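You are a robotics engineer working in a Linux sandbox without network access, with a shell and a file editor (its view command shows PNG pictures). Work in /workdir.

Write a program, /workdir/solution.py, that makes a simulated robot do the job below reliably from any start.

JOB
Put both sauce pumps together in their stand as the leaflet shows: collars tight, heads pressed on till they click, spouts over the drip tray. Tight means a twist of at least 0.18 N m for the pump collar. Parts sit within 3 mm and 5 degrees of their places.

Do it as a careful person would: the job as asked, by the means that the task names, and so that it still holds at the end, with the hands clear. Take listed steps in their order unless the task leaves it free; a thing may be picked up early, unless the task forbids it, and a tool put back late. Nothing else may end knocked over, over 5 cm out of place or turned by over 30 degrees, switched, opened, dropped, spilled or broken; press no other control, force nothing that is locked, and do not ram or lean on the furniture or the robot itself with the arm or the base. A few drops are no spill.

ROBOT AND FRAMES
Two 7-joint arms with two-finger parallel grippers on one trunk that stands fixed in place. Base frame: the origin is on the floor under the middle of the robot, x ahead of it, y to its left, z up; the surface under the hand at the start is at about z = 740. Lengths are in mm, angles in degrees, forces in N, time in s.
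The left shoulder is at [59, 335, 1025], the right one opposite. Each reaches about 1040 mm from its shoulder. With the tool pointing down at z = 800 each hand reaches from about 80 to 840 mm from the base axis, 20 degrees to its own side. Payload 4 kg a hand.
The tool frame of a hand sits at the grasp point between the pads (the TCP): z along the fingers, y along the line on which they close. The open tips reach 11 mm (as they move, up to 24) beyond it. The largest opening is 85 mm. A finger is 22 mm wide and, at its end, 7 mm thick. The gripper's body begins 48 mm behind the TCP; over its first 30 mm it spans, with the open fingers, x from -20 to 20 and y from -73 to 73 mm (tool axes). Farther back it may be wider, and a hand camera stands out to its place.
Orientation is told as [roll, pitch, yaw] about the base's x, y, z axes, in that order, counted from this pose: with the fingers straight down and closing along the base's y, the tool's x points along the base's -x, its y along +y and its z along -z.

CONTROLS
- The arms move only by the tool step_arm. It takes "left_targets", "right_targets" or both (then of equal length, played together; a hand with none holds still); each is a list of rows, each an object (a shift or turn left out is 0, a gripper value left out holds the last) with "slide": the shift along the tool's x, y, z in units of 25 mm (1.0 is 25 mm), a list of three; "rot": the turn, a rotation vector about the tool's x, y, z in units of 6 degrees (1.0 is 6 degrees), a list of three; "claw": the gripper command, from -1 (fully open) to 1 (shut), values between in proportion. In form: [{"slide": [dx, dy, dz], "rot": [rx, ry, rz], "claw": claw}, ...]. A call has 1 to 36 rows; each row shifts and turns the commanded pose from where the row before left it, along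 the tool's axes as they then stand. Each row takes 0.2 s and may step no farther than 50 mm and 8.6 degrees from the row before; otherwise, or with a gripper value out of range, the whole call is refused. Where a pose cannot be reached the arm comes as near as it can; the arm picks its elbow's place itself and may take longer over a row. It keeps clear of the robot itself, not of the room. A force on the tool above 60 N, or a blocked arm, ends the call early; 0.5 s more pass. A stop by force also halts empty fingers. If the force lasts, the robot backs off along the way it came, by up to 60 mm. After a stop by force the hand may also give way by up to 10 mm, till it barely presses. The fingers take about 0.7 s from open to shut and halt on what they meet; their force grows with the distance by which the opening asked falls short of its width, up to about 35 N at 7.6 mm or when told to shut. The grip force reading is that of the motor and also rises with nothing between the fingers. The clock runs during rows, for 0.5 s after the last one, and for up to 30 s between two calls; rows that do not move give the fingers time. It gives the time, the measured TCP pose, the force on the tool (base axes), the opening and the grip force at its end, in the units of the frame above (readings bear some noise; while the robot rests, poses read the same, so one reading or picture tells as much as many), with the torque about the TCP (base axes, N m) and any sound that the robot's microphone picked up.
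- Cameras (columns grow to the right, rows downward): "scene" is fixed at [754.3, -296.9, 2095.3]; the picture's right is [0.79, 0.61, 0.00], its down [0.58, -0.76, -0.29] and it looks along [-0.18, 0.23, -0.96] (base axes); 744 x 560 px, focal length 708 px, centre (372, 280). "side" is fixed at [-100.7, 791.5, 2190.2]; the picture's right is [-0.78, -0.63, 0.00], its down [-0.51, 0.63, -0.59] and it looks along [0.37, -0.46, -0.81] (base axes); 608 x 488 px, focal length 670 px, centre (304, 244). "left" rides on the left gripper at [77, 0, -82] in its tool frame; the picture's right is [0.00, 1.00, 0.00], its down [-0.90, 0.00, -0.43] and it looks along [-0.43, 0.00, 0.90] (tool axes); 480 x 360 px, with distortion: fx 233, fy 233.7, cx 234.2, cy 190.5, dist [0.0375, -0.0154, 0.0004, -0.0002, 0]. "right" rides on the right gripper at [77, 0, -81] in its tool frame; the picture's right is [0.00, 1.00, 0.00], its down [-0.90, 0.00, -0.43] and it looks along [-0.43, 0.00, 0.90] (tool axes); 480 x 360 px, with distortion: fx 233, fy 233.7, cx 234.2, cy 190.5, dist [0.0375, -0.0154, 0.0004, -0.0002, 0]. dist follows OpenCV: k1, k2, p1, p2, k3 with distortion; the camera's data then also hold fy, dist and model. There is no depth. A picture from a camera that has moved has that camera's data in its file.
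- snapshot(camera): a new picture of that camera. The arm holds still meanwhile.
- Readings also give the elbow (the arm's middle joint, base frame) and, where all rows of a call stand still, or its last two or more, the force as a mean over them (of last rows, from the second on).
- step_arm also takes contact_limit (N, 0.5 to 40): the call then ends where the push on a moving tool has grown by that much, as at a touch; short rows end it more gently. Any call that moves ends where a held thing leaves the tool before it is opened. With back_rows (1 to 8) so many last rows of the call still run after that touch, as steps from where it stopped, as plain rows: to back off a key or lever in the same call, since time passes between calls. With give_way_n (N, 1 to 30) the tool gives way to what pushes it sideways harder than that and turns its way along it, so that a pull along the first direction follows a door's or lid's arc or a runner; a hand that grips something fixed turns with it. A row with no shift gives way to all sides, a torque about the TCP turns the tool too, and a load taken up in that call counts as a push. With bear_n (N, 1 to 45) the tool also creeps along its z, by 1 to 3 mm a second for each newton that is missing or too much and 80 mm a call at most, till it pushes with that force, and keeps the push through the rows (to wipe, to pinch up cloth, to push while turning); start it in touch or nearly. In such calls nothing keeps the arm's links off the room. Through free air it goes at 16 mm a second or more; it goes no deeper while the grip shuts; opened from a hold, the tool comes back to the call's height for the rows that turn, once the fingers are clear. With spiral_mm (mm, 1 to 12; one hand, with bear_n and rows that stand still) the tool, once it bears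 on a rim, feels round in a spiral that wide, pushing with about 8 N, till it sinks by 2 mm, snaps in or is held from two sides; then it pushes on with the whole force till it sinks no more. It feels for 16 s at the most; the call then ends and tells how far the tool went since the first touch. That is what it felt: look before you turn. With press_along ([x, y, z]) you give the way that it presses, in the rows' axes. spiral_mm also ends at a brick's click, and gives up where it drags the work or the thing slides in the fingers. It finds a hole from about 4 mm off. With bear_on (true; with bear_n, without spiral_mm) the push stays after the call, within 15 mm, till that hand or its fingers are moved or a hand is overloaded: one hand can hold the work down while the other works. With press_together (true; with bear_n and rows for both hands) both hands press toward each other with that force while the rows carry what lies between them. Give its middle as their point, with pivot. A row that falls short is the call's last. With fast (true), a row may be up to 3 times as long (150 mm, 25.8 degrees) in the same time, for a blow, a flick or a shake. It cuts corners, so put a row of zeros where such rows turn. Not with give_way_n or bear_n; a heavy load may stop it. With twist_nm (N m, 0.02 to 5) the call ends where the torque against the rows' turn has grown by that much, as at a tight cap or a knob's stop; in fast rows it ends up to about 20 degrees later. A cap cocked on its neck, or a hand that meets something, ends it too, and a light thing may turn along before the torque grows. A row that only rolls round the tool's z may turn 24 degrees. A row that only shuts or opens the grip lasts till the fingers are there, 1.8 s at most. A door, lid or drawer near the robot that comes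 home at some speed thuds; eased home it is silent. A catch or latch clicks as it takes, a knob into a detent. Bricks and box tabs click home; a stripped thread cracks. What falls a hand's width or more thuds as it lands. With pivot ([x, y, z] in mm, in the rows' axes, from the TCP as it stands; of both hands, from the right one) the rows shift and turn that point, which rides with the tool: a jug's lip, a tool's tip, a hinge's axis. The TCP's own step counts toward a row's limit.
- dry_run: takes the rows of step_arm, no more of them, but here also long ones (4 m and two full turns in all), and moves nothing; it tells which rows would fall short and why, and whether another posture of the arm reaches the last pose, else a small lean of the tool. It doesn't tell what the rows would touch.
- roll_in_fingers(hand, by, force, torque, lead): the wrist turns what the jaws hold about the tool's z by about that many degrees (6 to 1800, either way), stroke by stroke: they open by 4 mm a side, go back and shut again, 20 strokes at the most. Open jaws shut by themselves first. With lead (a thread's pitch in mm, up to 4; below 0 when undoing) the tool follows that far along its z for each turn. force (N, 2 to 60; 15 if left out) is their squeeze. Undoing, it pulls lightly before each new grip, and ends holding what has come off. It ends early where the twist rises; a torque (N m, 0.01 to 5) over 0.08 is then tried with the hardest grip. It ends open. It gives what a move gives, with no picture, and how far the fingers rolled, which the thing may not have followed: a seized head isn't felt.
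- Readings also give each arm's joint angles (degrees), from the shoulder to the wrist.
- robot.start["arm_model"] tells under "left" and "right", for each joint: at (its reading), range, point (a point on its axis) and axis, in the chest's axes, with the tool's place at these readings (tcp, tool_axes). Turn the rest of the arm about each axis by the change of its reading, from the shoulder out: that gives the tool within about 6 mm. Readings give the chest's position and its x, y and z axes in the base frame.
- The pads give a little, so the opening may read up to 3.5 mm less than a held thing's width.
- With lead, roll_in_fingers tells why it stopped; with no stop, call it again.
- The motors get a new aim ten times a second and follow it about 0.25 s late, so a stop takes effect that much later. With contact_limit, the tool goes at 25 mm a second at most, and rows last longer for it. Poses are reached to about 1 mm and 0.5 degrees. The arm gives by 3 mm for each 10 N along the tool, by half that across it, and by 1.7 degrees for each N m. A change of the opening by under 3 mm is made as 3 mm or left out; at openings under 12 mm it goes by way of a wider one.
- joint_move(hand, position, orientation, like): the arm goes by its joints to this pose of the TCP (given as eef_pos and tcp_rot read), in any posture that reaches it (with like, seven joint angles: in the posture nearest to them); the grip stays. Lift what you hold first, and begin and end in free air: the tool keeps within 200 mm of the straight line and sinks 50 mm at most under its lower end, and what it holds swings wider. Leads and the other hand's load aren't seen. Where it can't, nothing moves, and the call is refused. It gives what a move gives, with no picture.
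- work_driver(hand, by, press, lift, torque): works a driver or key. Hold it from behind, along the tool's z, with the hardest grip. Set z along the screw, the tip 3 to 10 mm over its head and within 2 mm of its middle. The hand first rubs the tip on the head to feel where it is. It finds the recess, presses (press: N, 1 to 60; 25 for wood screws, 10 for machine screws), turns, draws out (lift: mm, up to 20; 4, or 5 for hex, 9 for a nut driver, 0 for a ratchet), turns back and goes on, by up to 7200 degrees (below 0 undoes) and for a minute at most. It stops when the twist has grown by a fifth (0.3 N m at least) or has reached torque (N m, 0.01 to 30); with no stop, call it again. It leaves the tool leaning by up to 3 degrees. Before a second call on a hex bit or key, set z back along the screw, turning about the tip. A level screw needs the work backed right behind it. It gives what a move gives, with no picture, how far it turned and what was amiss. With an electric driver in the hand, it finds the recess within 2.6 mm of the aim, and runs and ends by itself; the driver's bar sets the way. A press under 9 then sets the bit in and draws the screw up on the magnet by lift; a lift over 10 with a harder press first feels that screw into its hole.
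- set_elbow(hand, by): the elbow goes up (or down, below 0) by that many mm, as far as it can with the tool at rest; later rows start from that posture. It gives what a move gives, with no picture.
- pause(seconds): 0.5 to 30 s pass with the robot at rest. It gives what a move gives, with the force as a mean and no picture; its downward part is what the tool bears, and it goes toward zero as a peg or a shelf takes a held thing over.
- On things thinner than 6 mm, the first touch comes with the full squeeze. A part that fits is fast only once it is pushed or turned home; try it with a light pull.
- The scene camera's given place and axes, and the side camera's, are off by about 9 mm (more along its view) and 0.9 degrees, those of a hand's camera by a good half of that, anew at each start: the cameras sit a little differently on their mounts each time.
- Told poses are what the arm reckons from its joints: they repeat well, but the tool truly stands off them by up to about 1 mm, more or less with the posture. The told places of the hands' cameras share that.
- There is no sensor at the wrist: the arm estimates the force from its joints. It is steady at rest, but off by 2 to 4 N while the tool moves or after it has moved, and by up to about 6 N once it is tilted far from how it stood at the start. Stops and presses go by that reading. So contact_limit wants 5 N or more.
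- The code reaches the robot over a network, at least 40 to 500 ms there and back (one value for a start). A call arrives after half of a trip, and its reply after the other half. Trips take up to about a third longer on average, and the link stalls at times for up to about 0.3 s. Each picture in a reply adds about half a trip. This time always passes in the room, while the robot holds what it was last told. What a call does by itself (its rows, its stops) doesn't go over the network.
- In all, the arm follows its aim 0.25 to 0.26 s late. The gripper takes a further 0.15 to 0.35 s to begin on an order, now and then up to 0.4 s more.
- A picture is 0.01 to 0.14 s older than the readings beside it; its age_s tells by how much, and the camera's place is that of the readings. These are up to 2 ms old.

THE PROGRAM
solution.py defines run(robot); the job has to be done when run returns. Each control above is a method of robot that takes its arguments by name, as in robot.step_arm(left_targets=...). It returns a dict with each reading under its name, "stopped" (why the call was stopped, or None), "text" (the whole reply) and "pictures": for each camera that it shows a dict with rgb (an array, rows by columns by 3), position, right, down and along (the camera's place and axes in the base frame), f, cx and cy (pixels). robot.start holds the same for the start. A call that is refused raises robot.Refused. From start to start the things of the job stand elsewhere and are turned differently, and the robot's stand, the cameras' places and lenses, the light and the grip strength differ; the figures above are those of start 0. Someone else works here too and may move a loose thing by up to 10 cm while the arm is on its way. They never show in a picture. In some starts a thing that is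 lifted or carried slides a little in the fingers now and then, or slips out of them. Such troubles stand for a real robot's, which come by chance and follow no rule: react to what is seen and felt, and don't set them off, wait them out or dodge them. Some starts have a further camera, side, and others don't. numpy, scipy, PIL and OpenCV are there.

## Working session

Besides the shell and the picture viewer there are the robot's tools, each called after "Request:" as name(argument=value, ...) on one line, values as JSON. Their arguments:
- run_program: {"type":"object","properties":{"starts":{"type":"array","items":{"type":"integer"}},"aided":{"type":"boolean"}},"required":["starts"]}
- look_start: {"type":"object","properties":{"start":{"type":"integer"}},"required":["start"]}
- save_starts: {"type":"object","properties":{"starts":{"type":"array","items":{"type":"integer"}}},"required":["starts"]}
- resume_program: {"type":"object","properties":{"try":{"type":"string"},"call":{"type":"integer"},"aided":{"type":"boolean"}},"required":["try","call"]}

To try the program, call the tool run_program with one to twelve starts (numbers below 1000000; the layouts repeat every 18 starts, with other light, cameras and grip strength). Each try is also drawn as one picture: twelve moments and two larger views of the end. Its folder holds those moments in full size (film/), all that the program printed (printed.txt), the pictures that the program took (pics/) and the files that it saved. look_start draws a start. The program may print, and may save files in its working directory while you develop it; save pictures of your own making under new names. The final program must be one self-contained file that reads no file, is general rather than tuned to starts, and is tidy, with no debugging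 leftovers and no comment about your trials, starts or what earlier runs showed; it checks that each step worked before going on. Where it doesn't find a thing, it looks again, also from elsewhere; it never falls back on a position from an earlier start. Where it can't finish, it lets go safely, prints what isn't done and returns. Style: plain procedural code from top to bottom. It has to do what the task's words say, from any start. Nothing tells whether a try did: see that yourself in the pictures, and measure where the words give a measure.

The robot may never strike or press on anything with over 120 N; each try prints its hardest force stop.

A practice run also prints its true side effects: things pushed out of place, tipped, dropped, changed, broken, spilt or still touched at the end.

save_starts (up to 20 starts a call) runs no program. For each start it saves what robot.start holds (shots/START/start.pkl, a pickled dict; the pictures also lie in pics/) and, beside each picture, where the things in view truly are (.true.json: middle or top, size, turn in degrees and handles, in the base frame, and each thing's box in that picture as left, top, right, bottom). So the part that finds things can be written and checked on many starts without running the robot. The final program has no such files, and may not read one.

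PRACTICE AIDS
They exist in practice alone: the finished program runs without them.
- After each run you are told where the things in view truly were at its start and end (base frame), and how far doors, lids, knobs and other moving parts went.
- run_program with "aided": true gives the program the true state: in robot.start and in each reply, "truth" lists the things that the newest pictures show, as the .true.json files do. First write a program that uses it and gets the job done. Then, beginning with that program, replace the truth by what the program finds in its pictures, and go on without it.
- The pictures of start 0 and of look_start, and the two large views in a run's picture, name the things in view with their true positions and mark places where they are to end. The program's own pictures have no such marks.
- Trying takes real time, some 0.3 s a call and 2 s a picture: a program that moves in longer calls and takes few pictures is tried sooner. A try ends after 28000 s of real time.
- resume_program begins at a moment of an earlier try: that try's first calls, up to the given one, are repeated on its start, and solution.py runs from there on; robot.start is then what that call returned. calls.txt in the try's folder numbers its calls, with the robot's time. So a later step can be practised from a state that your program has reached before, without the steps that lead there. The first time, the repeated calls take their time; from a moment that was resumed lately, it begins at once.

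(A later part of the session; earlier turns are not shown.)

```bash
cd /workdir && cat src/c_shape.py src/d_see.py
```

```text
# ---------------------------------------------------------------- shapes

def box(width, depth, bottom, top, x=0.0, y=0.0, edges='tbs', hole=None):
    """A solid; edges names those that show in pictures: top, bottom, sides."""
    return dict(T=shift(x, y, (bottom + top) / 2), half=np.array([width, depth, top - bottom]) / 2,
                round=False, edges=edges, hole=hole)


def rod(radius, bottom, top, x=0.0, y=0.0, edges='tbs', hole=None):
    return dict(box(2 * radius, 2 * radius, bottom, top, x, y, edges, hole), round=True)


def pipe(radius, start, end):
    start, end = np.array(start, float), np.array(end, float)
    return dict(rod(radius, 0, norm(end - start), edges='s'), T=frame(X, unit(end - start), (start + end) / 2))


def rectangle(width, depth, z, x, y):
    return box(width, depth, z, z, x, y, 't')


def line(a, b, gap):
    count = max(2, int(norm(b - a) / gap))
    return a + np.outer(np.arange(count) + 0.5, b - a) / count, np.tile(unit(b - a), (count, 1))


def creases(solid, gap):
    """Points on the sharp edges of a solid, with the directions of these edges."""
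    a, b, c = solid['half']
    levels = [z for z, name in ((c, 't'), (-c, 'b')) if name in solid['edges']]
    pieces = []
    if solid['round']:
        t = np.linspace(0, 2 * np.pi, max(12, int(2 * np.pi * a / gap)), endpoint=False)
        ring = np.c_[np.cos(t), np.sin(t), 0 * t]
        pieces += [(a * ring + z * Z, np.cross(Z, ring)) for z in levels]
    else:
        corners = np.array([[a, b, 0], [-a, b, 0], [-a, -b, 0], [a, -b, 0]])
        for i, corner in enumerate(corners):
            pieces += [line(corner + z * Z, corners[i - 1] + z * Z, gap) for z in levels]
            if 's' in solid['edges']:
                pieces.append(line(corner - c * Z, corner + c * Z, gap))
    return [(apply(solid['T'], p), t @ solid['T'][:3, :3].T) for p, t in pieces]


def filling(solid, gap, inset):
    """A lattice of points through a solid, kept back from its outer faces by inset."""
    half = np.maximum(solid['half'] - inset, 0)
    steps = [np.linspace(-h, h, 1 + int(np.ceil(2 * h / gap))) for h in half]
    points = np.stack(np.meshgrid(*steps), -1).reshape(-1, 3)
    if solid['round']:
        points[:, :2] *= (abs(points[:, :2]).max(1) / (norm(points[:, :2], axis=1) + 1e-9))[:, None]
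    points = apply(solid['T'], points)
    if solid['hole']:
        hole = solid['hole']
        local = abs(apply(inv(hole['T']), points)) / (hole['half'] + 1e-6)
        across = norm(local[:, :2], axis=1) if hole['round'] else local[:, :2].max(1)
        points = points[(across >= 1) | (local[:, 2] > 1)]
    return points


def spread(points, count=60):
    """So many of the points, each as far as can be from those before it."""
    chosen, distance = [0], np.inf
    while len(chosen) < count:
        distance = np.minimum(distance, norm(points - points[chosen[-1]], axis=1))
        chosen.append(distance.argmax())
    return points[chosen]


def shape(solids, gap=2.0, ball=False):
    holes = [s['hole'] or box(0, 0, 0, 0) for s in solids]
    pieces = [piece for s in solids for q in (s, s['hole']) if q for piece in creases(q, gap)]
    both = solids + holes
    inside = np.vstack([filling(s, max(3, s['half'].max() / 12), 2) for s in solids])
    whole = np.vstack([filling(s, max(5, s['half'].max() / 7), 0) for s in solids])
    return dict(solids=solids, gap=gap, ball=ball, creases=pieces,
                into=inv(np.array([s['T'] for s in both])), half=np.array([s['half'] for s in both]),
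                round=np.array([s['round'] for s in both]),
                inside=spread(inside), bulk=whole, middle=whole.mean(0),
                corners=np.vstack([apply(s['T'], s['half'] * lattice(*[(-1, 1)] * 3)) for s in solids]))


def hidden(model, points, eye):
    """Which points the model hides from the eye; both are given in the model's frame."""
    count = len(model['solids'])
    half = (model['half'] + np.repeat([-0.08, 0.08], count)[:, None]).clip(0)[:, None]
    p = points @ model['into'][:, :3, :3].transpose(0, 2, 1) + model['into'][:, None, :3, 3]
    d = (model['into'][:, :3, :3] @ eye + model['into'][:, :3, 3])[:, None] - p + 1e-9
    near, far = -p / d - half / abs(d), -p / d + half / abs(d)
    a = d[..., 0] ** 2 + d[..., 1] ** 2
    b = (p[..., 0] * d[..., 0] + p[..., 1] * d[..., 1]) / a
    root = np.sqrt((b * b - (p[..., 0] ** 2 + p[..., 1] ** 2 - half[..., 0] ** 2) / a).clip(0))
    circle = model['round'][:, None]
    enter = np.maximum(np.where(circle, -b - root, np.maximum(near[..., 0], near[..., 1])), near[..., 2]).clip(0)
    leave = np.minimum(np.where(circle, -b + root, np.minimum(far[..., 0], far[..., 1])), far[..., 2]).clip(None, 1)
    in_hole = np.minimum(leave[:count], leave[count:]) - np.maximum(enter[:count], enter[count:])
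    return (leave[:count] - enter[:count] - in_hole.clip(0) > 1e-4).any(0)


def clearance(model, points):
    """How far each of the points, given in the model's frame, lies outside it; holes count as filled."""
    count = len(model['solids'])
    p = abs(points @ model['into'][:count, :3, :3].transpose(0, 2, 1) + model['into'][:count, None, :3, 3])
    p[model['round'][:count], :, :2] = norm(p[model['round'][:count], :, :2], axis=2, keepdims=True) * [1, 0]
    p -= model['half'][:count, None]
    return (norm(p.clip(0), axis=2) + p.max(2).clip(None, 0)).min(0)


def outline(model, eye):
    """The model's edges as the eye sees them: points and directions."""
    if model['ball']:
        along = unit(eye)
        facing = frame(unit(np.cross(along, X + 0.01 * Y)), along, (0, 0, 0))
        return creases(dict(rod(7, 0, 0, edges='t'), T=facing), 1.5)[0]
    pieces = list(model['creases'])
    for solid, into in zip(model['solids'], model['into']):
        if solid['round'] and 's' in solid['edges']:
            radius, _, half = solid['half']
            x, y, _ = apply(into, eye)
            for sign in (1, -1):
                t = np.arctan2(y, x) + sign * np.arccos(min(1, radius / np.hypot(x, y)))
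                ends = apply(solid['T'], np.array([[radius * np.cos(t), radius * np.sin(t), z] for z in (-half, half)]))
                pieces.append(line(*ends, model['gap']))
    points, directions = (np.vstack(column) for column in zip(*pieces))
    seen = ~hidden(model, points, eye)
    return points[seen], directions[seen]


def fingertip(width):
    """How far the fingers reach beyond the TCP."""
    return np.sqrt(57.5 ** 2 - (np.clip(width, 0, 86) / 2 - 5.5) ** 2) - 33


def gripper(shut, opened):
    """The space that the hand takes while its fingers go between two openings; the first nine boxes show in its pictures."""
    tip, inner, outer = fingertip(shut), shut / 2, opened / 2
    back = fingertip(opened)
    fingers = [box(across, outer + out - inner + inward, rear, front, y=side * (outer + out + inner - inward) / 2)
               for across, inward, out, rear, front in ((22, 0, 7, back - 7, tip), (22, 0, 13, back - 38, tip - 7),
                                                        (39, np.clip(inner - 7, 0, 8), 15, back - 55, tip - 38),
                                                        (27, 0, 31, back - 68, tip - 44))
               for side in (1, -1)]
    return fingers + [box(39, 2 * min(outer + 48, 73), -95, back - 68), box(76, 88, -150, -85),
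                      box(26, 60, -120, -76, x=-45), box(62, 34, -112, -73, x=69),
                      box(135, 100, -180, -143, x=18), box(104, 104, -370, -150)]


POCKET_X, POCKET_Y, TRAY_Y = 48.0, 37.2, -53.8
JAR = shape([box(54, 74, 0, 78, hole=box(48.7, 69.5, 3, 78))], 3)
SHAPE = {
    'stand': shape([box(181, 163.6, 0, 8.3, edges='t'), rectangle(155.3, 46.5, 12.2, 0, TRAY_Y),
                    box(159.3, 51.4, 8.3, 12.2, 0, TRAY_Y, '', box(151.4, 42.7, 8.3, 12.2, 0, TRAY_Y, 'b'))] +
                   [s for x in (-POCKET_X, POCKET_X) for s in (
                       box(66.1, 86, 8.3, 45, x, POCKET_Y, hole=box(56.2, 76, 8.3, 45, x, POCKET_Y, 'b')),
                       rectangle(59.7, 79.5, 45, x, POCKET_Y), rectangle(65.1, 16.9, 8.4, x, -16.9))], 4),
    'strawberry jar': JAR,
    'chocolate jar': JAR,
    'lid': shape([box(47, 67, 0, 6), box(58, 78, 6, 8.3, edges='tb'), rod(15.6, 8.3, 24, hole=rod(12, 0, 24))]),
    'barrel': shape([rod(10.9, 0, 85), rod(15, 85, 93, hole=rod(8.7, 85, 93, edges='t'))]),
    'ball': shape([rod(6, -5, 5, edges='')], ball=True),
    'plunger': shape([rod(6.4, 0, 13), rod(5.8, 13, 62.8, edges='s'), rod(13.5, 62.8, 66.5),
                      rod(5.6, 66.5, 91), rod(4, 91, 102)]),
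    'collar': shape([rod(21, 0, 26.6, hole=rod(7, 0, 26.6, edges='t'))]),
    'head': shape([rod(11.7, 0, 22), rod(17, 22, 26.3), pipe(3.8, (0, -11.7, 17), (0, -83.6, 14.3)),
                   pipe(3.8, (0, -83.6, 14.3), (0, -85.5, 4.2))]),
    'tray': shape([box(149.3, 39.8, 0, 17)], 3),
}
for hand in HANDS:
    out = 65 * SIDE[hand]
    SHAPE[hand + ' mat'] = shape([box(328, 207, 0, 10, edges='t'), rod(9, 10, 14, 15, -out, 't', rod(6, 10, 14, 15, -out, 't')),
                                  rod(16, 10, 38, 15, out, 'ts', rod(12, 10, 38, 15, out, 't')),
                                  rod(12.5, 10, 38, 15, 0, 'ts', rod(8, 10, 38, 15, 0, 't'))], 3)

# ---------------------------------------------------------------- pictures

mount = {}      # each hand camera's pose in its tool frame


def make_view(picture, hand, tool_pose, width):
    K = np.array([[picture['f'], 0, picture['cx']], [0, picture.get('fy', picture['f']), picture['cy']], [0, 0, 1]])
    rgb = np.asarray(picture['rgb'], np.uint8)
    maps = cv2.initUndistortRectifyMap(K, np.array(picture.get('dist', np.zeros(5)), float), None, K,
                                       rgb.shape[1::-1], cv2.CV_32FC1)
    rgb = cv2.remap(rgb, *maps, cv2.INTER_CUBIC, borderMode=cv2.BORDER_REPLICATE)
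    smooth = cv2.GaussianBlur(rgb.astype(np.float32), (0, 0), 0.6)
    mixed = smooth @ np.array([[0.33, 0.8, 0.4], [0.34, -0.8, 0.4], [0.33, 0, -0.8]], np.float32)
    gx, gy = cv2.Scharr(mixed, -1, 1, 0, scale=1 / 32), cv2.Scharr(mixed, -1, 0, 1, scale=1 / 32)
    tensor = np.dstack([(gx * gx).sum(2), (gx * gy).sum(2), (gy * gy).sum(2)])
    tensor /= (cv2.GaussianBlur(smooth.mean(2), (0, 0), 8)[..., None] + 30) ** 2
    told = shift(*picture['position'])
    told[:3, :3] = Rotation.from_matrix(np.array([picture[k] for k in ('right', 'down', 'along')]).T).as_matrix()
    mount.setdefault(hand, inv(tool_pose) @ told)
    lines = np.dstack([tensor[..., 0] - tensor[..., 2], 2 * tensor[..., 1]])
    lines = cv2.GaussianBlur(lines / (norm(lines, axis=2, keepdims=True) + 0.03 ** 2), (0, 0), 1.0)
    return dict(hand=hand, K=K, own=np.eye(4), tool=tool_pose, rgb=rgb, tensor=tensor, lines=lines,
                fingers=shape(gripper(width, width + 1)[:9], 1000))


def camera(view):
    return view['tool'] @ mount[view['hand']] @ view['own']


def project(view, points):
    """Pixels of points given in the camera's frame."""
    K = view['K']
    return points[..., :2] / np.maximum(points[..., 2:], 1) * [K[0, 0], K[1, 1]] + K[:2, 2]


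def sample(image, pixels, how=cv2.INTER_LINEAR):
    return cv2.remap(image, pixels.astype(np.float32), None, how)


def body(kind, pose):
    return dict(kind=kind, T=pose, edges=0)


def middle(thing):
    return apply(thing['T'], SHAPE[thing['kind']]['middle'])


def bulk(thing):
    return apply(thing['T'], SHAPE[thing['kind']]['bulk'])


def visible_edges(view, thing, others=()):
    """The thing's edge points that the view shows: in its own frame, as pixels, and their normals there."""
    cam = camera(view)
    relative = inv(cam) @ thing['T']
    points, directions = outline(SHAPE[thing['kind']], inv(relative)[:3, 3])
    pixels = project(view, apply(relative, points))
    keep = (pixels > 4).all(1) & (pixels < np.array(view['rgb'].shape[1::-1]) - 5).all(1)
    if 'unknown' in view:
        keep[keep] = view['unknown'][tuple(np.rint(pixels[keep]).astype(int).T[::-1])] > 0
    covers = [(view['fingers'], view['tool'])] + [(SHAPE[o['kind']], o['T']) for o in others if o is not thing]
    for model, pose in covers:
        if keep.any():
            keep[keep] = ~hidden(model, apply(inv(pose) @ thing['T'], points[keep]), apply(inv(pose), cam[:3, 3]))
    keep = np.flatnonzero(keep)
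    keep = keep[np.sort(np.unique(np.rint(pixels[keep] / 1.4) @ [1, 1000], return_index=True)[1])]
    points, pixels = points[keep], pixels[keep]
    along = unit(project(view, apply(relative, points + 0.1 * directions[keep])) - pixels)
    return points, pixels, along[:, ::-1] * [1, -1]


def match_edges(view, pixels, normals, blur):
    """For each pixel, how far along its normal the picture has an edge, and how surely."""
    steps = np.arange(-int(3 * blur + 2), int(3 * blur + 2) + 0.1, 0.5)
    J = sample(view['tensor'], pixels[:, None] + steps[:, None] * normals[:, None], cv2.INTER_CUBIC)
    nx, ny = normals[:, :1], normals[:, 1:]
    across = J[..., 0] * nx ** 2 + 2 * J[..., 1] * nx * ny + J[..., 2] * ny ** 2
    strength = (across - 4 * (J[..., 0] + J[..., 2] - across)).clip(0)[:, 1:-1]
    g = np.sqrt(across.clip(1e-9))
    a, b, c = g[:, :-2], g[:, 1:-1], g[:, 2:]
    peak = (b > a) & (b >= c)
    place = steps[1:-1] + np.where(peak, 0.25 * (a - c) / np.minimum(a - 2 * b + c, -1e-9), 0)
    weight = peak * strength / (strength + 0.02 ** 2) * np.exp(-0.5 * (place / blur) ** 2)
    total = weight.sum(1)
    return (weight * place).sum(1) / (total + 1e-9), total


def edge_equations(view, thing, others, blur):
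    """Pixel errors of a thing's edges, their weights, and how they change as the thing or the camera moves."""
    points, pixels, normals = visible_edges(view, thing, others)
    if len(points) < 5:
        return np.zeros(0), np.zeros(0), np.zeros((0, 6)), np.zeros((0, 6))
    errors, sureness = match_edges(view, pixels, normals, blur)
    relative = inv(camera(view)) @ thing['T']
    seen = apply(relative, points)
    g = normals * view['K'].diagonal()[:2] / seen[:, 2:]
    g = np.c_[g, -(g * seen[:, :2]).sum(1) / seen[:, 2]]
    h = g @ relative[:3, :3]
    return (errors, sureness, np.c_[h, np.radians(np.cross(points, h))], -np.c_[g, np.radians(np.cross(seen, g))])


def fit(thing, views, blurs, slack, others=(), home=None, about=None):
    """Moves a thing onto its edges in the views and returns the share of its outline that they bear out.

    slack tells how far (mm and degrees, in the frame about) it is expected to lie from the pose home.
    """
    home = thing['T'] if home is None else home
    M = inv(shift(*middle(thing)) if about is None else about) @ thing['T']
    carry = np.block([[M[:3, :3], np.radians(np.cross(M[:3, 3], M[:3, :3], axisb=0).T)], [np.zeros((3, 3)), M[:3, :3]]])
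    prior = carry.T @ np.diag(1 / np.array(slack, float) ** 2) @ carry
    support = 0.0
    for blur in blurs:
        errors, sureness, J, _ = (np.concatenate(c) for c in zip(*(edge_equations(v, thing, others, blur) for v in views)))
        if len(errors) < 8:
            return 0.0
        weights = sureness / (sureness + 0.15) / (0.6 + 0.3 * blur) ** 2
        pull = J.T @ (weights * errors) + prior @ motion(inv(thing['T']) @ home)
        thing['T'] = thing['T'] @ nudge(np.linalg.solve(J.T @ (J * weights[:, None]) + prior, pull))
        support, thing['edges'] = np.minimum(sureness, 1).mean(), len(errors)
    return support


def shifted_pixels(view, points, shifts):
    """Pixels (shift, point) of points in the base frame under each of the shifts."""
    into = view['K'] @ inv(camera(view))[:3]
    a, b = (points @ into[:, :3].T + into[:, 3]).astype(np.float32), (shifts @ into[:, :3].T).astype(np.float32)
    depth = np.maximum(a[:, 2] + b[:, 2:], 1)
    return cv2.merge([(a[:, i] + b[:, i:i + 1]) / depth for i in (0, 1)])


def edge_scores(thing, views, shifts, others=(), most=70):
    """How well the thing's edges lie along those of the views, under each of the shifts."""
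    total, count = np.zeros(len(shifts)), 20
    for view in views:
        points, _, normals = visible_edges(view, thing, others)
        if len(points) > 5:
            every = 1 + len(points) // most
            points, (nx, ny) = points[::every], normals[::every].T
            lines = sample(view['lines'], shifted_pixels(view, apply(thing['T'], points), shifts))
            total += lines.reshape(len(shifts), -1) @ np.c_[nx * nx - ny * ny, 2 * nx * ny].ravel().astype(np.float32)
            count += len(points)
    return total / count


def calibrate(views, stand):
    """Fits the stand together with the cameras' mounts, the arms' biases and each view's own small error."""
    homes = [stand['T']] + [mount[hand] for hand in HANDS] + [np.eye(4)] * (2 + len(views))
    poses = homes[:5] + [view['own'] for view in views]
    told = [view['tool'] for view in views]
    slacks = [(20, 20, 0.5, 0.2, 0.2, 5)] + [(4, 4, 8, 0.4, 0.4, 0.4)] * 2 + [(1, 1, 0.5, 0.01, 0.01, 0.01)] * 2
    prior = 1 / np.ravel(slacks + [(0.4, 0.4, 0.4, 0.06, 0.06, 0.06)] * len(views)) ** 2
    for blur in (1, 1, 1, 0.7, 0.7, 0.7):
        A = np.diag(prior)
        b = prior * np.concatenate([motion(inv(pose) @ home) for pose, home in zip(poses, homes)])
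        for i, view in enumerate(views, 5):
            errors, sureness, by_stand, by_camera = edge_equations(view, stand, (), blur)
            weights = sureness / (sureness + 0.15) / (1 + 0.5 * blur) ** 2
            J = np.c_[by_stand, by_camera, -by_stand[:, :3] @ stand['T'][:3, :3].T, 0 * by_stand[:, 3:], by_camera]
            side = HANDS.index(view['hand'])
            at = (6 * np.array([[0], [1 + side], [3 + side], [i]]) + np.arange(6)).ravel()
            A[np.ix_(at, at)] += J.T @ (J * weights[:, None])
            b[at] += J.T @ (weights * errors)
        poses = [pose @ nudge(d) for pose, d in zip(poses, np.linalg.solve(A, b).reshape(-1, 6))]
        stand['T'] = poses[0]
        mount.update(zip(HANDS, poses[1:3]))
        bias.update(zip(HANDS, poses[3:5]))
        for view, T, own in zip(views, told, poses[5:]):
            view.update(tool=bias[view['hand']] @ T, own=own)


def spot(stand, view):
    """Where a view that may be well off its told place shows the stand: the support and the pose."""
    shifts = lattice(np.arange(-24, 25, 2), np.arange(-24, 25, 2), np.arange(-10, 11, 5))
    tries = []
    for yaw in (-2, 0, 2):
        seen = body('stand', stand['T'] @ turn(Z, yaw))
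        seen['T'] = shift(*shifts[edge_scores(seen, [view], shifts, most=200).argmax()]) @ seen['T']
        tries.append((fit(seen, [view], (2, 1.5, 1.5, 1, 1, 1, 0.7, 0.7), (5, 5, 5, 0.6, 0.6, 2)), seen['T']))
    return max(tries, key=lambda t: t[0])
```

```bash
cd /workdir && cat src/e_find.py
```

```text
# ---------------------------------------------------------------- colours

# Each material's red against green, blue against green and brightness, as logarithms and
# relative to the wood of the table; then the spreads of the three.
PAINTS = {
    'wood': [(0, 0, 0, 0.04, 0.07, 0.4)],
    'mat': [(-0.32, 0.38, 0, 0.022, 0.022, 0.45)],
    'grey': [(-0.235, 0.335, -0.3, 0.022, 0.025, 0.9), (-0.235, 0.33, -1.7, 0.06, 0.06, 0.5)],
    'cream': [(-0.21, 0.28, 0.25, 0.025, 0.03, 0.45)],
    'red': [(1.3, 0.35, -1.9, 0.45, 0.25, 0.7), (0.3, 0.33, -0.7, 0.3, 0.07, 0.5)],
    'brown': [(0.33, -0.08, -1.5, 0.14, 0.12, 0.6), (-0.03, 0.2, -0.8, 0.1, 0.07, 0.4)],
    'blue': [(-0.75, 0.85, -0.5, 0.22, 0.2, 0.5)],
}
wood = {}       # the table's colour in each camera
backdrop = []   # views of the table with the parts left out


def balance_white(view):
    light = np.log(view['rgb'][:230:2, ::2].reshape(-1, 3) + 4.0)
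    red, green, blue = light.T
    light = light[(red - green > 0.1) & (green - blue > 0.25) & (green > 3.6)]
    wood[view['hand']] = np.median(light - light[:, 1:2], 0) + np.median(light[:, 1])


def leave_out(view, solids):
    """Marks the pixels of these solids, given by their corners in the base frame, as showing nothing."""
    free = np.ones_like(paints(view)['any'])
    for corners in apply(inv(camera(view)), solids).reshape(-1, 8, 3):
        if corners[:, 2].max() > 20:
            cv2.fillConvexPoly(free, cv2.convexHull(np.int32(project(view, corners) / 2)), 0)
    return dict(view, paints={name: free * share for name, share in paints(view).items()})


def paints(view):
    """For each material, how likely each pixel shows it (at half size); 'any' is 0 where the hand is in the way."""
    if 'paints' not in view:
        light = np.log(cv2.pyrDown(view['rgb'].astype(np.float32)) + 4) - wood[view['hand']]
        tint = light @ np.array([[1, 0, 0], [-1, -1, 1], [0, 1, 0]])
        likely = {name: sum((1 + (((tint - row[:3]) / row[3:]) ** 2).sum(2) / 4) ** -4 / np.prod(row[3:]) for row in rows)
                  for name, rows in PAINTS.items()}
        share = {name: (p / sum(likely.values())).astype(np.float32) for name, p in likely.items()}
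        share.update(any=np.ones_like(share['red']), ground=share['wood'] + share['mat'],
                     pale=share['grey'] + share['cream'] + 0.4 * share['brown'])
        share['any'][:3] = 0
        view['paints'] = {name: share[name] * share['any'] for name in ('any', 'ground', 'mat', 'red', 'brown', 'blue', 'pale')}
        view.update(leave_out(view, apply(view['tool'], view['fingers']['corners'])))
    return view['paints']


def paint_share(views, paint, points, shifts):
    """For each shift and point, the share of the views that show this material there."""
    found, seen = np.zeros((len(shifts), len(points)), np.float32), 0.2
    for view in views:
        pixels = shifted_pixels(view, points, shifts) / 2
        found = found + sample(paints(view)[paint], pixels)
        seen = seen + sample(paints(view)['any'], pixels)
    return found / seen


# ---------------------------------------------------------------- finding things

# Each kind's material, the turn about its z that changes nothing, and the ways it can lie (turns about x and y).
KINDS = {
    'stand': ('pale', 360, [(0, 0)]),
    'left mat': ('mat', 360, [(0, 0)]),
    'right mat': ('mat', 360, [(0, 0)]),
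    'strawberry jar': ('red', 180, [(0, 0), (90, 0), (0, 90), (180, 0)]),
    'chocolate jar': ('brown', 180, [(0, 0), (90, 0), (0, 90), (180, 0)]),
    'tray': ('pale', 180, [(0, 0), (90, 0), (180, 0)]),
    'lid': ('pale', 180, [(0, 0), (180, 0)]),
    'head': ('pale', 360, [(0, 0), (180, 0), (0, 76), (0, -76)]),
    'barrel': ('pale', 0, [(0, 0), (87, 0), (180, 0)]),
    'collar': ('pale', 0, [(0, 0), (90, 0), (180, 0)]),
    'plunger': ('pale', 0, [(0, 0), (84, 0)]),
    'ball': ('blue', 0, [(0, 0)]),
}
FLAT = ('stand', 'left mat', 'right mat')
things = []     # all that has been found, the stand first; a part that is in its place has 'placed'
BLURS = (1.5, 1.5, 1, 1, 0.7, 0.7)
FLUSH = (2, 2, 0.05, 0.02, 0.02, 2)     # the slack of a thing whose height is known and that stands straight
CELL, CORNER, FAR_CORNER = 5.0, np.array([180, -570, TABLE + 5]), (870, 540)    # the grid over the table


def resting(kind, rest):
    """The pose of a thing that lies in this way with its middle over the origin."""
    thing = body(kind, turn(X, rest[0]) @ turn(Y, rest[1]))
    return shift(*-middle(thing)[:2], -bulk(thing)[:, 2].min()) @ thing['T']


def surroundings(thing):
    """Points within a thing, and points just beside it as seen from above."""
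    inside = apply(thing['T'], SHAPE[thing['kind']]['inside'])
    points = np.vstack([bulk(thing)[::3] + 11 * turn(Z, a)[:3, 0] for a in range(0, 360, 45)])
    points = points[cKDTree(bulk(thing)[:, :2]).query(points[:, :2])[0] > 8]
    return inside, spread(points)


def guesses(kind, rest, volume, count):
    """The poses at which the form of a kind best fills a volume of its material."""
    found = []
    margin = 44
    padded = np.pad(volume, ((0, 0), (margin, margin), (margin, margin)))
    layers, rows, columns = volume.shape
    pose = resting(kind, rest)
    inside, beside = surroundings(body(kind, pose))
    period = KINDS[kind][1] if rest[0] % 180 == rest[1] == 0 else 360
    radius = min(norm(inside[:, :2], axis=1).max(), 110)
    yaws = np.linspace(0, period, 1 + int(np.radians(period) * radius / 7), endpoint=False)
    for yaw in range(-10, 11, 2) if 'mat' in kind else yaws:
        score = np.zeros((rows, columns), np.float32)
        for points, weight in ((inside, 1 / 60), (beside, -0.6 / 60)):
            cells = np.rint(apply(turn(Z, yaw), points) / CELL).astype(int) + [margin, margin, 0]
            score += weight * sum(padded[min(k, layers - 1), i:i + rows, j:j + columns] for i, j, k in cells)
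        for i, j in np.argwhere((score >= cv2.dilate(score, np.ones((5, 5)))) & (score > max(0.15, 0.4 * score.max()))):
            found.append((score[i, j], shift(*CORNER + CELL * np.array([i, j, 0])) @ turn(Z, yaw) @ pose))
    kept, forms = [], []
    for _, pose in sorted(found, key=lambda f: -f[0])[:30 * count]:
        form = apply(pose, SHAPE[kind]['inside'])
        if len(kept) < count and all(norm(form - other, axis=1).mean() > 13 for other in forms):
            kept.append(body(kind, pose))
            forms.append(form)
    return kept


def showing(views, thing, most=4):
    """The views that show the thing best."""
    points = apply(thing['T'], SHAPE[thing['kind']]['inside'])
    shares = [sample(paints(v)['any'], shifted_pixels(v, points, np.zeros((1, 3))) / 2).mean() for v in views]
    worth = [share / norm(camera(v)[:3, 3] - points.mean(0)) for share, v in zip(shares, views)]
    return [views[i] for i in np.argsort(worth)[::-1][:most] if shares[i] > 0.3]


def colour_match(thing, views):
    inside, beside = (paint_share(views, KINDS[thing['kind']][0], p, np.zeros((1, 3))).mean() for p in surroundings(thing))
    return inside - 0.5 * beside


def overlap(thing, others):
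    """Whether the thing would lie within one of the others or within the table."""
    points = apply(thing['T'], SHAPE[thing['kind']]['inside'])
    return points[:, 2].min() < TABLE - 4 or any(
        (clearance(SHAPE[o['kind']], apply(inv(o['T']), points)) < 0).mean() > 0.35 for o in others if o is not thing)


def turned(thing, rotation):
    """The thing turned about its middle by a rotation vector of the base frame."""
    return body(thing['kind'], shift(*middle(thing)) @ turn(rotation, 1) @ shift(*-middle(thing)) @ thing['T'])


def on_table(T):
    return frame(unit(T[:3, 0] * [1, 1, 0]), Z, (T[0, 3], T[1, 3], TABLE))


def ground(points):
    """The height of the table, or of a mat or the stand's base on it, under each of the points."""
    heights = np.full(len(points), TABLE)
    for thing in things:
        if thing['kind'] in FLAT:
            half = SHAPE[thing['kind']]['half'][0]
            heights[(abs(apply(inv(thing['T']), points)[:, :2]) < half[:2]).all(1)] = TABLE + 2 * half[2]
    return heights


def fit_loose(thing, views, slack, others):
    """Fits a loose thing. Where it can, it rests on the table or a mat, and level unless it lies across a mat's edge."""
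    kind, support = thing['kind'], fit(thing, views, BLURS, slack, others)
    up = thing['T'][2, :3]
    level = turned(thing, np.degrees(np.cross(thing['T'][:3, :3] @ np.rint(up), Z)))
    heights, under = bulk(level)[:, 2] - bulk(level)[:, 2].min(), ground(bulk(level))
    base = under.min() if kind == 'head' else ground(middle(level)[None])
    flat = (abs(up).max() if KINDS[kind][1] == 180 else abs(up[2])) > 0.99 and (base + heights + 1 > under).all()
    rested = level if flat and kind != 'ball' else body(kind, thing['T'])
    feet = middle(rested) + lattice((-7, 0, 7), (-7, 0, 7), [-7]) if kind == 'ball' else bulk(rested)
    height = min(feet[:, 2] - ground(feet), key=abs if kind == 'ball' else None)
    ray = middle(rested) - camera(views[0])[:3, 3]
    if abs(height) < 9:
        rested['T'] = shift(*-height * ray / ray[2]) @ rested['T']
        resting_support = fit(rested, views, BLURS[1:], FLUSH if flat else (2, 2, 0.1, 1, 1, 2), others)
        if resting_support > support - 0.15:
            thing.update(rested)
            return resting_support
    return support - 0.1


def neighbours(thing, reach):
    return [t for t in things if t is not thing and norm(middle(t) - middle(thing)) < reach]


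def loose(some):
    return [t for t in some if not t.get('placed') and t['kind'] not in FLAT]


def settle(tries, views, reach=9):
    """Of rough poses of a thing, the one that the views bear out best after a fit."""
    shifts = lattice(np.linspace(-reach, reach, 11), np.linspace(-reach, reach, 11), (-5, 0, 5))
    ranked = []
    for thing in tries:
        scores = edge_scores(thing, showing(views, thing), shifts)
        ranked.append((scores.max(), body(thing['kind'], shift(*shifts[scores.argmax()]) @ thing['T'])))
    best = dict(score=0, edges=0)
    for _, thing in sorted(ranked, key=lambda r: -r[0])[:4]:
        seen_in, near = showing(views, thing), neighbours(thing, 150)
        if not seen_in:
            continue
        if thing['kind'] in FLAT:
            support = fit(thing, seen_in, BLURS, (4, 4, 0.3, 0.05, 0.05, 4), near, on_table(thing['T']))
        else:
            support = fit_loose(thing, seen_in, (4, 4, 4, 4, 4, 4), near)
        before = paint_share(backdrop, KINDS[thing['kind']][0], surroundings(thing)[0], np.zeros((1, 3))).mean()
        before *= np.clip(edge_scores(thing, showing(backdrop, thing), np.zeros((1, 3)), near)[0] / 0.25, 0, 1)
        thing['score'] = 0 if overlap(thing, near) else support + 0.3 * colour_match(thing, seen_in) - 0.5 * before
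        best = max(best, thing, key=lambda t: t['score'])
    return best


def wobbles(thing, size):
    """The thing turned both ways and, unless it always lies flat, tilted to six sides."""
    if thing['kind'] in FLAT:
        return [turned(thing, a * Z) for a in np.linspace(-size, size, 10) / 3]
    return [turned(thing, size * axis) for axis in [turn(Z, a)[:3, 0] for a in range(0, 360, 60)] + [Z / 2, -Z / 2]]


def polish(best, views):
    for _ in range(3):
        better = settle(wobbles(best, 7), views, 6) if best['score'] else best
        if better['score'] < best['score'] + 0.03:
            break
        best = better
    return best


def disc(size):
    return cv2.getStructuringElement(cv2.MORPH_ELLIPSE, (size, size))


def paint_volume(views, paint, layers=22):
    """The share of a material in a grid over the table: layers, then x, then y."""
    rows, columns = (np.arange(a, b, CELL) for a, b in zip(CORNER, FAR_CORNER))
    shifts = lattice(CORNER[2] + CELL * np.arange(layers), rows, [0])[:, [1, 2, 0]]
    return paint_share(views, paint, lattice([0], columns, [0]), shifts).reshape(layers, len(rows), -1)


def footprints(shape_of_map):
    """A map of the table with 1 where a known part stands, or the stand as long as there is no backdrop."""
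    covered = np.zeros(shape_of_map, np.uint8)
    for other in things:
        if other['kind'] not in FLAT[0 if backdrop else 1:]:
            cv2.fillConvexPoly(covered, cv2.convexHull(np.int32(np.rint((bulk(other) - CORNER)[:, 1::-1] / CELL))), 1)
    return covered


def table_edges(views):
    """The grid cells of the table's near, right and left edges."""
    bare = paint_volume(views, 'ground', 1)[0] > 0.6
    near = np.argmax(bare.mean(1) > 0.4)
    across = np.flatnonzero(np.convolve(bare[near:near + 80].mean(0) > 0.4, np.ones(7), 'same') > 3.5)
    return near, across[0], across[-1]


def clutter_map(views):
    """Where something big that is no part of the job stands on the table."""
    bare = np.max([paint_volume([v], 'ground', 1)[0] for v in views], 0) > 0.5
    covered = np.uint8(~bare & (cv2.dilate(footprints(bare.shape), disc(5)) == 0))
    return covered & cv2.dilate(cv2.morphologyEx(covered, cv2.MORPH_OPEN, disc(19)), disc(11))


def worth(thing, belief=1):
    """How much speaks for a find; belief (up to 1) tells how likely it is to lie otherwise than upright."""
    return thing['score'] and max(thing['score'] - 0.45, 0.001) * thing['edges'] ** 0.5 * (1 if thing['T'][2, 2] > 0.7 else belief)


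def search(kind, volume, views, belief):
    """The best find of a kind in a volume of its material."""
    volume = volume * (1 - footprints(volume.shape[1:]))
    if 'mat' in kind:
        volume *= SIDE[kind.split()[0]] * np.arange(CORNER[1], FAR_CORNER[1], CELL) > 0
    upright, *fallen = KINDS[kind][2]
    tries = guesses(kind, upright, volume, 6 if kind in FLAT else 40)
    best = settle(tries, views)
    if best['score'] < 0.8 and kind != 'ball':
        tilted = [t for thing in tries[:8] for t in wobbles(thing, 22 if kind == 'collar' else 13)]
        best = max(best, settle(tilted, views), key=lambda t: worth(t, belief))
    best = polish(best, views)
    for rest in fallen:
        if best['score'] - 0.45 < 0.6 * belief:
            best = max(best, polish(settle(guesses(kind, rest, volume, 10), views), views), key=lambda t: worth(t, belief))
    return best


def edge_density(view):
    density = cv2.GaussianBlur(cv2.pyrDown(norm(view['lines'], axis=2)), (0, 0), 2)
    return dict(view, paints=dict(paints(view), edges=density * paints(view)['any']))


def unexplained(view):
    """The view without the edges of the known things."""
    unknown = np.ones(view['rgb'].shape[:2], np.uint8)
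    for thing in things:
        for pixel in visible_edges(view, thing, neighbours(thing, 200))[1]:
            cv2.circle(unknown, np.rint(pixel).astype(int), 2, 0, -1)
    return dict(view, lines=view['lines'] * unknown[..., None], unknown=unknown)


def suspects(views, count):
    """The places with the most edges that are new and belong to no known thing."""
    now, before = (paint_volume([edge_density(v) for v in some], 'edges', 10) for some in (map(unexplained, views), backdrop))
    new = cv2.GaussianBlur((now - before).clip(0).max(0), (0, 0), 3) * room['open']
    peaks = np.argwhere((new >= cv2.dilate(new, disc(21))) & (new > 0))
    return [CORNER + CELL * np.r_[peak, 0] for peak in sorted(peaks, key=lambda peak: -new[tuple(peak)])[:count]]


def attitudes(kind):
    """Poses over the origin in which a part may lie or lean."""
    period, rests = KINDS[kind][1:]
    leans = [np.add(rest, lean) for rest in rests for lean in ((0, 0), (20, 0), (-20, 0), (0, 20), (0, -20))]
    for rest in leans if period else lattice(range(0, 181 * (kind != 'ball') + 1, 15), [0]):
        straight = rest[0] % 180 == rest[1] == 0
        for yaw in range(0, (period or 1) if straight else 360, 12):
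            yield turn(Z, yaw) @ resting(kind, rest)


def evidence(thing):
    return thing['score'] and (thing['score'] - 0.35) * thing['edges']


def comb(kind, place, views, tries):
    """The best find of a kind round a place, by its edges alone; tries are poses that are already thought of."""
    views = [unexplained(v) for v in views]
    blurred = [dict(v, lines=cv2.GaussianBlur(v['lines'], (0, 0), 2), unknown=1 + v['unknown'])
               for v in showing(views, body(kind, shift(*place)), 3)]
    shifts = lattice(range(-44, 45, 4), range(-44, 45, 4), (1, 9))
    ranked = []
    for pose in attitudes(kind):
        thing = body(kind, shift(*place[:2], TABLE) @ pose)
        scores = edge_scores(thing, blurred, shifts, most=50)
        ranked.append((scores.max(), body(kind, shift(*shifts[scores.argmax()]) @ thing['T'])))
    more = [thing for _, thing in sorted(ranked, key=lambda r: -r[0])[:60] if not overlap(thing, neighbours(thing, 150))]
    best = polish(max((settle(some, views, 6) for some in (tries, more[:8], more[8:16], more[16:24])), key=evidence), views)
    flipped = [turned(best, 180 * axis) for axis in best['T'][:3, :2].T] if best['score'] else []
    return max(best, polish(settle(flipped, views), views), key=evidence)
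```

```bash
cd /workdir && cat src/f_plan.py
```

```text
# ---------------------------------------------------------------- room to move

room = dict(clutter=np.zeros((0, 3)), wall=-480.0)
held = {}       # while something is carried: the grip, the part and how it sits in the tool frame
misses = []     # the tool poses at which a grip has failed
hand_models = {}
OPENING = 13    # how much wider than a part the fingers open


def hand_model(width, spare=0):
    """The hand as it closes on something this wide, with its pads short of that by spare."""
    key = round(width), spare
    if key not in hand_models:
        hand_models[key] = shape(gripper(key[0] + spare, min(key[0] + OPENING, 85)), 1000)
    return hand_models[key]


def gap_to(model, T, points):
    """The least distance between a hand at this pose and any of the points, up to 25."""
    local = apply(inv(T), points)
    local = local[(local[:, 2] < 50) & (abs(local[:, 1]) < 100) & (abs(local[:, 0] - 22) < 103)]
    return min(clearance(model, local).min(), 25) if len(local) else 25


def gap_to_room(model, T):
    return min(gap_to(model, T, room['clutter']), apply(T, model['corners'])[:, 1].min() - room['wall'])


def gap(model, T, points):
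    """The least distance between a hand and the points, the room, the table and what lies flat on it."""
    corners = apply(T, model['corners'])
    flat = [clearance(SHAPE[t['kind']], apply(inv(t['T']), corners)).min() for t in things if t['kind'] in FLAT]
    return min([gap_to(model, T, points), gap_to_room(model, T), corners[:, 2].min() - TABLE] + flat)


def obstacles(near, *but):
    """Points of the things round a place."""
    points = np.vstack([bulk(t) for t in things if all(t is not other for other in but)])
    return points[(points[:, 2] > TABLE + 11) & (norm(points[:, :2] - near[:2], axis=1) < 380)]


def travel_level():
    return max([TABLE + 115] + [bulk(t)[:, 2].max() for t in things if t is not held.get('part')]) + 18


def raised(T, points, level):
    """Each pose lifted till all of these points of the tool frame lie over the level."""
    T = T.copy()
    T[..., 2, 3] = np.maximum(T[..., 2, 3], level - (T[..., 2, :3] @ points.T).min(-1))
    return T


def route(hand, start, goal, model, points, roll=None):
    """Up from the start, over all things and clear of the room, and down to the goal."""
    level = travel_level()
    first, last = raised(start, points, level), raised(goal, points, level)
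    way = [first]
    for T in sweep(hand, first, last, roll)[:-1]:
        T = raised(T, points, level)
        for _ in range(12):
            if min(gap_to_room(model, T) - 12, apply(T, points)[:, 1].min() - room['wall'] - 12) > 0:
                break
            T = shift(*10 * unit((np.array([420, 0, 0]) - T[:3, 3]) * [1, 1, 0])) @ T
        way.append(T)
    return way + [last, goal]


def carried(hand):
    """The hand as it is now, and its outermost points together with those of its load."""
    if held.get('hand') != hand:
        model = hand_model(reading[hand + '_width'] - OPENING)
        return model, model['corners']
    model = hand_model(reading[hand + '_width'])
    return model, np.vstack([model['corners'], apply(held['sits'], SHAPE[held['part']['kind']]['bulk'])])


def travel(hand, goal, tries=2):
    roll = SIDE[hand] * reading[hand + '_joint angles'][6]
    stopped = move(hand, *route(hand, aim[hand], goal, *carried(hand), roll))
    keep_elbow_up(hand)
    if stopped and 'left the tool' not in stopped:
        if not tries:
            raise GiveUp('the %s arm was stopped on its way' % hand)
        move(hand, shift(*unit(np.array([420, 0, 1200]) - aim[hand][:3, 3]) * 50) @ aim[hand])
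        travel(hand, goal, tries - 1)


def camera_over(x, y, z, yaw, lean):
    """The tool pose that brings the camera to a point; with a lean of 25 it looks straight down."""
    return shift(x, y, z) @ turn(Z, yaw) @ turn(Y, lean) @ DOWN @ shift(-77, 0, 82)


def park(hand):
    T = camera_over(410, 340 * SIDE[hand], 1110, 180, 0)
    if norm(T - aim[hand]) > 10:
        travel(hand, T)


def take_turn(hand):
    """Clears the table for this hand."""
    park(OTHER[hand])


# ---------------------------------------------------------------- grips

STANDOFF = 55   # how far back along the fingers a grip begins
MEETING_STANDOFF = 90   # the same where one hand takes a part from the other


def grips(kind, point, width, yaws, tilts, depths, extra=0, axis=np.eye(4)):
    """Ways to hold a part, each with the tool's pose in the part's frame.

    The pads touch at the point, where the part is this wide, one of the depths behind the fingertips.
    The hand is tilted off the z of axis by an angle between the two tilts, and turned about it by one of the yaws.
    """
    found = []
    for yaw, tilt, depth in itertools.product(yaws, range(-165, 181, 15), depths):
        T = shift(*point) @ axis @ turn(Z, yaw) @ turn(Y, tilt) @ DOWN @ shift(z=depth - fingertip(width))
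        if tilts[0] <= abs(tilt) <= tilts[1] and gap_to(hand_model(width, 4), T, SHAPE[kind]['bulk']) > 1.2:
            found.append(dict(T=T, width=width, point=np.array(point, float),
                              price=min(angle(abs(T[:3, 2]), Z) / 20, 3) + depths[0] - depth + extra))
    return found


# The grips with which a part is set into its place, and further ones for taking it up when it has fallen over.
JAR_GRIPS = grips('strawberry jar', (0, 0, 67), 54, [90], (0, 60), [12]) + \
    grips('strawberry jar', (0, 0, 67), 74, [0], (0, 60), [12], 2)
GRIPS = {
    'strawberry jar': JAR_GRIPS,
    'chocolate jar': JAR_GRIPS,
    'lid': grips('lid', (0, 0, 19), 32, range(0, 180, 15), (0, 30), [8, 5]),
    'barrel': grips('barrel', (0, 0, 89), 29.5, [0], (0, 75), [8, 5]),
    'ball': [g for x in (0, 6, -6) for g in grips('ball', (x, 0, 0), 14, [0], (0, 0), [4.5, 3], abs(x) / 3)],
    'plunger': grips('plunger', (0, 0, 83), 11, [0], (0, 90), [10, 6]),
    'collar': grips('collar', (0, 0, 17), 42, [0], (0, 60), [9, 6]),
    'head': grips('head', (0, 0, 24), 33.5, range(0, 360, 15), (0, 45), [11, 7]),
    'tray': grips('tray', (64, 0, 16.5), 41, [0, 180], (45, 60), [4]) +
    [g for x in (0, 45) for g in grips('tray', (x, 0, 12), 41, [0], (0, 15), [6])],
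}
ANY, ACROSS, LENGTHWISE = (0, 180), (45, 135), turn(X, 90)
JAR_RESCUES = [g for side in (-1, 0, 1) for x, y, width, yaw in ((0, 25, 54, 90), (15, 0, 74, 0)) for z in (12, 66)
               for g in grips('strawberry jar', (side * x, side * y, z), width, [yaw], (45, 180), [12], 1)]
RESCUES = {
    'strawberry jar': JAR_RESCUES,
    'chocolate jar': JAR_RESCUES,
    'lid': [g for y in (0, 24, -24) for g in grips('lid', (0, y, 7), 58, [90], (135, 180), [6], abs(y) / 8)] +
    grips('lid', (0, 0, 7), 78, [0], (135, 180), [6], 3) + grips('lid', (0, 0, 2), 47, [90], (180, 180), [2.5], 4),
    'barrel': [g for z in (12, 28, 44, 60, 72) for g in grips('barrel', (0, 0, z), 22, [0], (45, 180), [7], abs(z - 44) / 16 + 1)],
    'ball': [],
    'plunger': [g for z in (20, 36, 48, 80) for g in grips('plunger', (0, 0, z), 11.5, [0], ACROSS, [5, 2.5], 2)] +
    grips('plunger', (0, 0, 7), 12.8, [0], (60, 180), [5], 4),
    'collar': grips('collar', (0, 0, 9), 42, [0], (120, 180), [9]) + grips('collar', (0, 0, 13), 42, [0], (75, 105), [6], 2) +
    grips('collar', (0, 0, 13.3), 26.6, [0], (0, 0), [-3], 3, LENGTHWISE),
    'head': grips('head', (0, 0, 7), 23.4, range(0, 360, 30), (75, 180), [6]) +
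    [g for y in (-35, -60) for g in grips('head', (0, y, 16), 7.6, range(0, 360, 20), (90, 90), [5], 2, LENGTHWISE)] +
    grips('head', (0, 0, 13.1), 26.3, [0], ANY, [2], 3, LENGTHWISE),
    'tray': [g for x in (20, 50) for g in grips('tray', (x, 0, 6), 41, [0], (135, 180), [6], x / 25)] +
    [g for x in (-45, 0, 45) for g in grips('tray', (x, 0, 8.5), 17, [0], ANY, [-6], 2, LENGTHWISE) if abs(g['T'][1, 2]) > 0.8],
}


def symmetries(kind):
    """The turns that leave a part as it is."""
    tilts = (0, -15, 15, -30, 30) if kind == 'ball' else (0,)
    return np.array([turn(Z, a) @ turn(Y, tilt) for a in range(0, 360, KINDS[kind][1] or 15) for tilt in tilts])


def holds(part, pose, choices, seated=False, without=None):
    """For each of the numbered grips, the ways to hold the part at this pose, on the table or in its place.

    Each way has the tool's pose, the poses in which the hand comes and goes over all things, empty and loaded,
    and the poses close to things that it passes. They are sorted by their strain.
    """
    found, level, kind = {}, travel_level(), part['kind']
    turns, centre = symmetries(kind), middle(body(kind, pose))
    points = obstacles(centre, part, without)
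    for number, grip in choices.items():
        hand, model, T = grip['hand'], hand_model(grip['width']), pose @ turns @ grip['T']
        barred = T[:, 2, 2] > 0.1 if seated else (T[:, 2, 2] > -0.4) | (SIDE[hand] * T[:, 1, 3] < -130)
        if barred.all():
            continue
        load = np.vstack([model['corners'], apply(inv(grip['T']), SHAPE[kind]['corners'])])
        back, waiting = T @ shift(z=-STANDOFF), T.copy()
        close = [T, shift(z=45) @ T]
        if seated:
            waiting[:, :3, 3] -= 45 * pose[:3, 1] if kind == 'tray' else 40 * unit(T[:, :3, 0] * [1, 1, 0])
            close = [T] + [shift(z=z) @ P for P in (back, waiting) for z in (15, 60, 105) if kind == 'tray']
        clear = [raised(back, model['corners'], level), raised(waiting, load, level), raised(T, load, level)]
        cost = strain(hand, np.array([T] + clear)).max(0) + 2 * (1 + T[:, 2, 2]) + grip['price'] / 2
        cost += 2 * sum((norm(T[:, :3, 3] - miss[:3, 3], axis=1) < 20) & (abs(T[:, :3, 1] @ miss[:3, 1]) > 0.9) for miss in misses)
        cost[barred] = np.inf
        ways = [dict(strain=cost[i], kind=kind, grip=grip, model=model, points=points, pose=pose @ turns[i], symmetry=turns[i],
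                     tool=T[i], empty=clear[0][i], loaded=clear[1][i], close=[P[i] for P in close], clear=[P[i] for P in clear])
                for i in np.argsort(cost) if cost[i] < np.inf]
        if ways:
            found[number] = ways
    return found


def crowding(way):
    """The price of how near the hand comes to things on this way."""
    least = 25
    for T in way['close']:
        least = min(least, gap(way['model'], T, way['points']))
        if least < 0.5:
            return np.inf
    least = min([least] + [gap_to_room(way['model'], T) - 4 for T in way['clear']])
    return 12 * np.exp(-least / 3) if least >= 0.5 else np.inf


def cheapest(ways):
    best = dict(price=np.inf)
    for way in ways:
        if way['strain'] >= best['price'] - 0.3:
            break
        if 'price' not in way:
            way['price'] = way['strain'] + crowding(way)
        best = min(best, way, key=lambda w: w['price'])
    return best


def joined(part, starts, ends, count):
    """The cheapest plans that take a part from one pose to another with one grip."""
    plans = []
    for least, choice in sorted((starts[c][0]['strain'] + ends[c][0]['strain'], c) for c in starts if c in ends):
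        if len(plans) >= count and least >= plans[count - 1]['price']:
            break
        start = cheapest(starts[choice])
        end = cheapest(ends[choice]) if start['price'] < np.inf else start
        if end['price'] < np.inf:
            plans.append(dict(price=start['price'] + end['price'], part=part, start=start, end=end))
            plans.sort(key=lambda plan: plan['price'])
    return plans


def feasible(plan):
    """Asks the robot whether the arm can go the whole way of a plan."""
    a, b = plan['start'], plan['end']
    hand = a['grip']['hand']
    take_turn(hand)
    there = sweep(hand, aim[hand], a['empty'], SIDE[hand] * reading[hand + '_joint angles'][6])
    across = sweep(hand, a['loaded'], b['loaded'])
    return in_reach(hand, there[::1 + len(there) // 12] + [a['empty'], a['tool'], a['loaded']] +
                    across[::1 + len(across) // 12] + [b['loaded'], b['tool'], b['empty']])


def free_places(part, rest=(0, 0), apart=25):
    """Poses in which the part would lie in this way, level and apart from all else, in no particular order."""
    kind = part['kind']
    standing = np.vstack([bulk(t) for t in things if t is not part])
    standing = cKDTree(np.vstack([standing[standing[:, 2] > TABLE + 12], bulk(things[0]), room['clutter']])[:, :2])
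    lying = resting(kind, rest) @ shift(z=2 * (kind == 'ball'))
    for x, y, yaw in np.random.default_rng(0).permutation(lattice(range(340, 661, 40), range(-340, 341, 40), range(0, 360, 20))):
        pose = shift(x, y, TABLE) @ turn(Z, yaw) @ lying
        points = apply(pose, SHAPE[kind]['inside'])
        if points[:, 0].min() > room['near'] + 15 and standing.query(points[:, :2])[0].min() > apart:
            under = ground(np.vstack([points + offset for offset in lattice((-7, 7), (-7, 7), [0])]))
            if np.ptp(under) == 0:
                yield shift(z=under[0] - TABLE) @ pose


def numbered(choices):
    return dict(enumerate(dict(grip, hand=hand) for grip in choices for hand in HANDS))


def takings(part, without=None):
    """The ways to take a part up as it lies."""
    return holds(part, part['T'], numbered(GRIPS[part['kind']] + RESCUES[part['kind']]), without=without)


def usable(options):
    """The grips that have a free way."""
    return {number: ways[0]['grip'] for number, ways in options.items() if cheapest(ways)['price'] < np.inf}


def detours(part, starts, ends):
    """Plans that stand a part where it can be taken anew for the goal."""
    takes, gives = {n: grip for n, grip in usable(starts).items() if grip['T'][2, 2] < -0.4}, usable(ends)
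    plans = []
    for pose in itertools.islice(free_places(part), 400 * bool(takes and gives)):
        first = joined(part, starts, holds(part, pose, takes), 1)
        second = joined(part, holds(part, pose, gives), ends, 1) if first else []
        plans += [dict(first[0], price=first[0]['price'] + plan['price'], detour=True) for plan in second[:1]]
        if len(plans) > 20:
            break
    return plans


def clearings(part, starts, ends=None):
    """Plans that only move a part to where it has more room."""
    takes, plans = usable(starts), []
    for rest in KINDS[part['kind']][2] * bool(takes):
        for pose in itertools.islice(free_places(part, rest, 40), 60):
            plans += [dict(plan, detour=True, clearing=True) for plan in joined(part, starts, holds(part, pose, takes), 1)[:1]]
        if plans:
            break
    return plans


def unblockings(part, starts, ends):
    """Plans that move a neighbour without which the part could be taken."""
    for other in loose(neighbours(part, 150)):
        plans = clearings(other, takings(other)) if usable(takings(part, other)) else []
        if plans:
            return plans
    return []


def meeting(start):
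    """The best pose in the air at which the other hand can take a part that is held in this way, and its grip."""
    giver, kind = start['grip']['hand'], start['kind']
    poses = np.array([pose_with_roll(giver, np.array([540, 60, 1050]), unit(np.array([x, -SIDE[giver], z])), roll)
                      for x, z, roll in lattice((-0.3, 0, 0.3, 0.7), (-0.7, -0.3, 0, 0.2), range(-135, 136, 15))])
    own, choices = strain(giver, poses), []
    for grip, symmetry in itertools.product(GRIPS[kind], symmetries(kind)[::1 if KINDS[kind][1] else 2]):
        across = inv(start['grip']['T']) @ symmetry @ grip['T']
        if across[2, 2] < 0.4 and grip['price'] < 2.5:
            taking = np.array([poses @ across, poses @ across @ shift(z=-MEETING_STANDOFF)])
            cost = own + strain(OTHER[giver], taking).max(0) + grip['price'] + 2 * (1 + across[2, 2])
            choices.append((np.where(SIDE[giver] * taking[0, :, 1, 2] > 0.2, cost, np.inf), grip, symmetry, across))
    for cost, grip, symmetry, across in sorted(choices, key=lambda choice: choice[0].min()):
        model = hand_model(grip['width'])
        if cost.min() < np.inf and gap_to(start['model'], inv(across), model['bulk']) > 5:
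            for i in np.argsort(cost)[:12]:
                both = (start['model'], poses[i]), (model, poses[i] @ across @ shift(z=-MEETING_STANDOFF))
                if all(gap_to_room(m, T) > 15 and apply(T, m['corners'])[:, 2].min() > TABLE + 190 for m, T in both):
                    return dict(price=cost[i], symmetry=symmetry, grip=dict(grip, hand=OTHER[giver]),
                                tool=poses[i], loaded=poses[i], empty=poses[i])
    return dict(price=np.inf)


def handovers(part, starts, ends):
    """Plans that turn a part over by passing it to the other hand."""
    plans = []
    for start in sorted((cheapest(ways) for ways in starts.values()), key=lambda way: way['price'])[:25]:
        end = meeting(start) if start['price'] < np.inf and len(plans) < 5 else dict(price=np.inf)
        if end['price'] < np.inf:
            plans.append(dict(price=start['price'] + end['price'], part=part, start=start, end=end, handover=True))
    return plans


def make_plan(parts, goal):
    """The best way to bring one of the parts to the goal; else to where it can be taken anew; else to make room for it."""
    options = [(part, takings(part), holds(part, goal, numbered(GRIPS[part['kind']]), True)) for part in parts]
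    for planner in (lambda *option: joined(*option, 8), detours, handovers, clearings, unblockings):
        for plan in sorted([plan for option in options for plan in planner(*option)], key=lambda plan: plan['price'])[:30]:
            if feasible(plan):
                return plan
    return None
```

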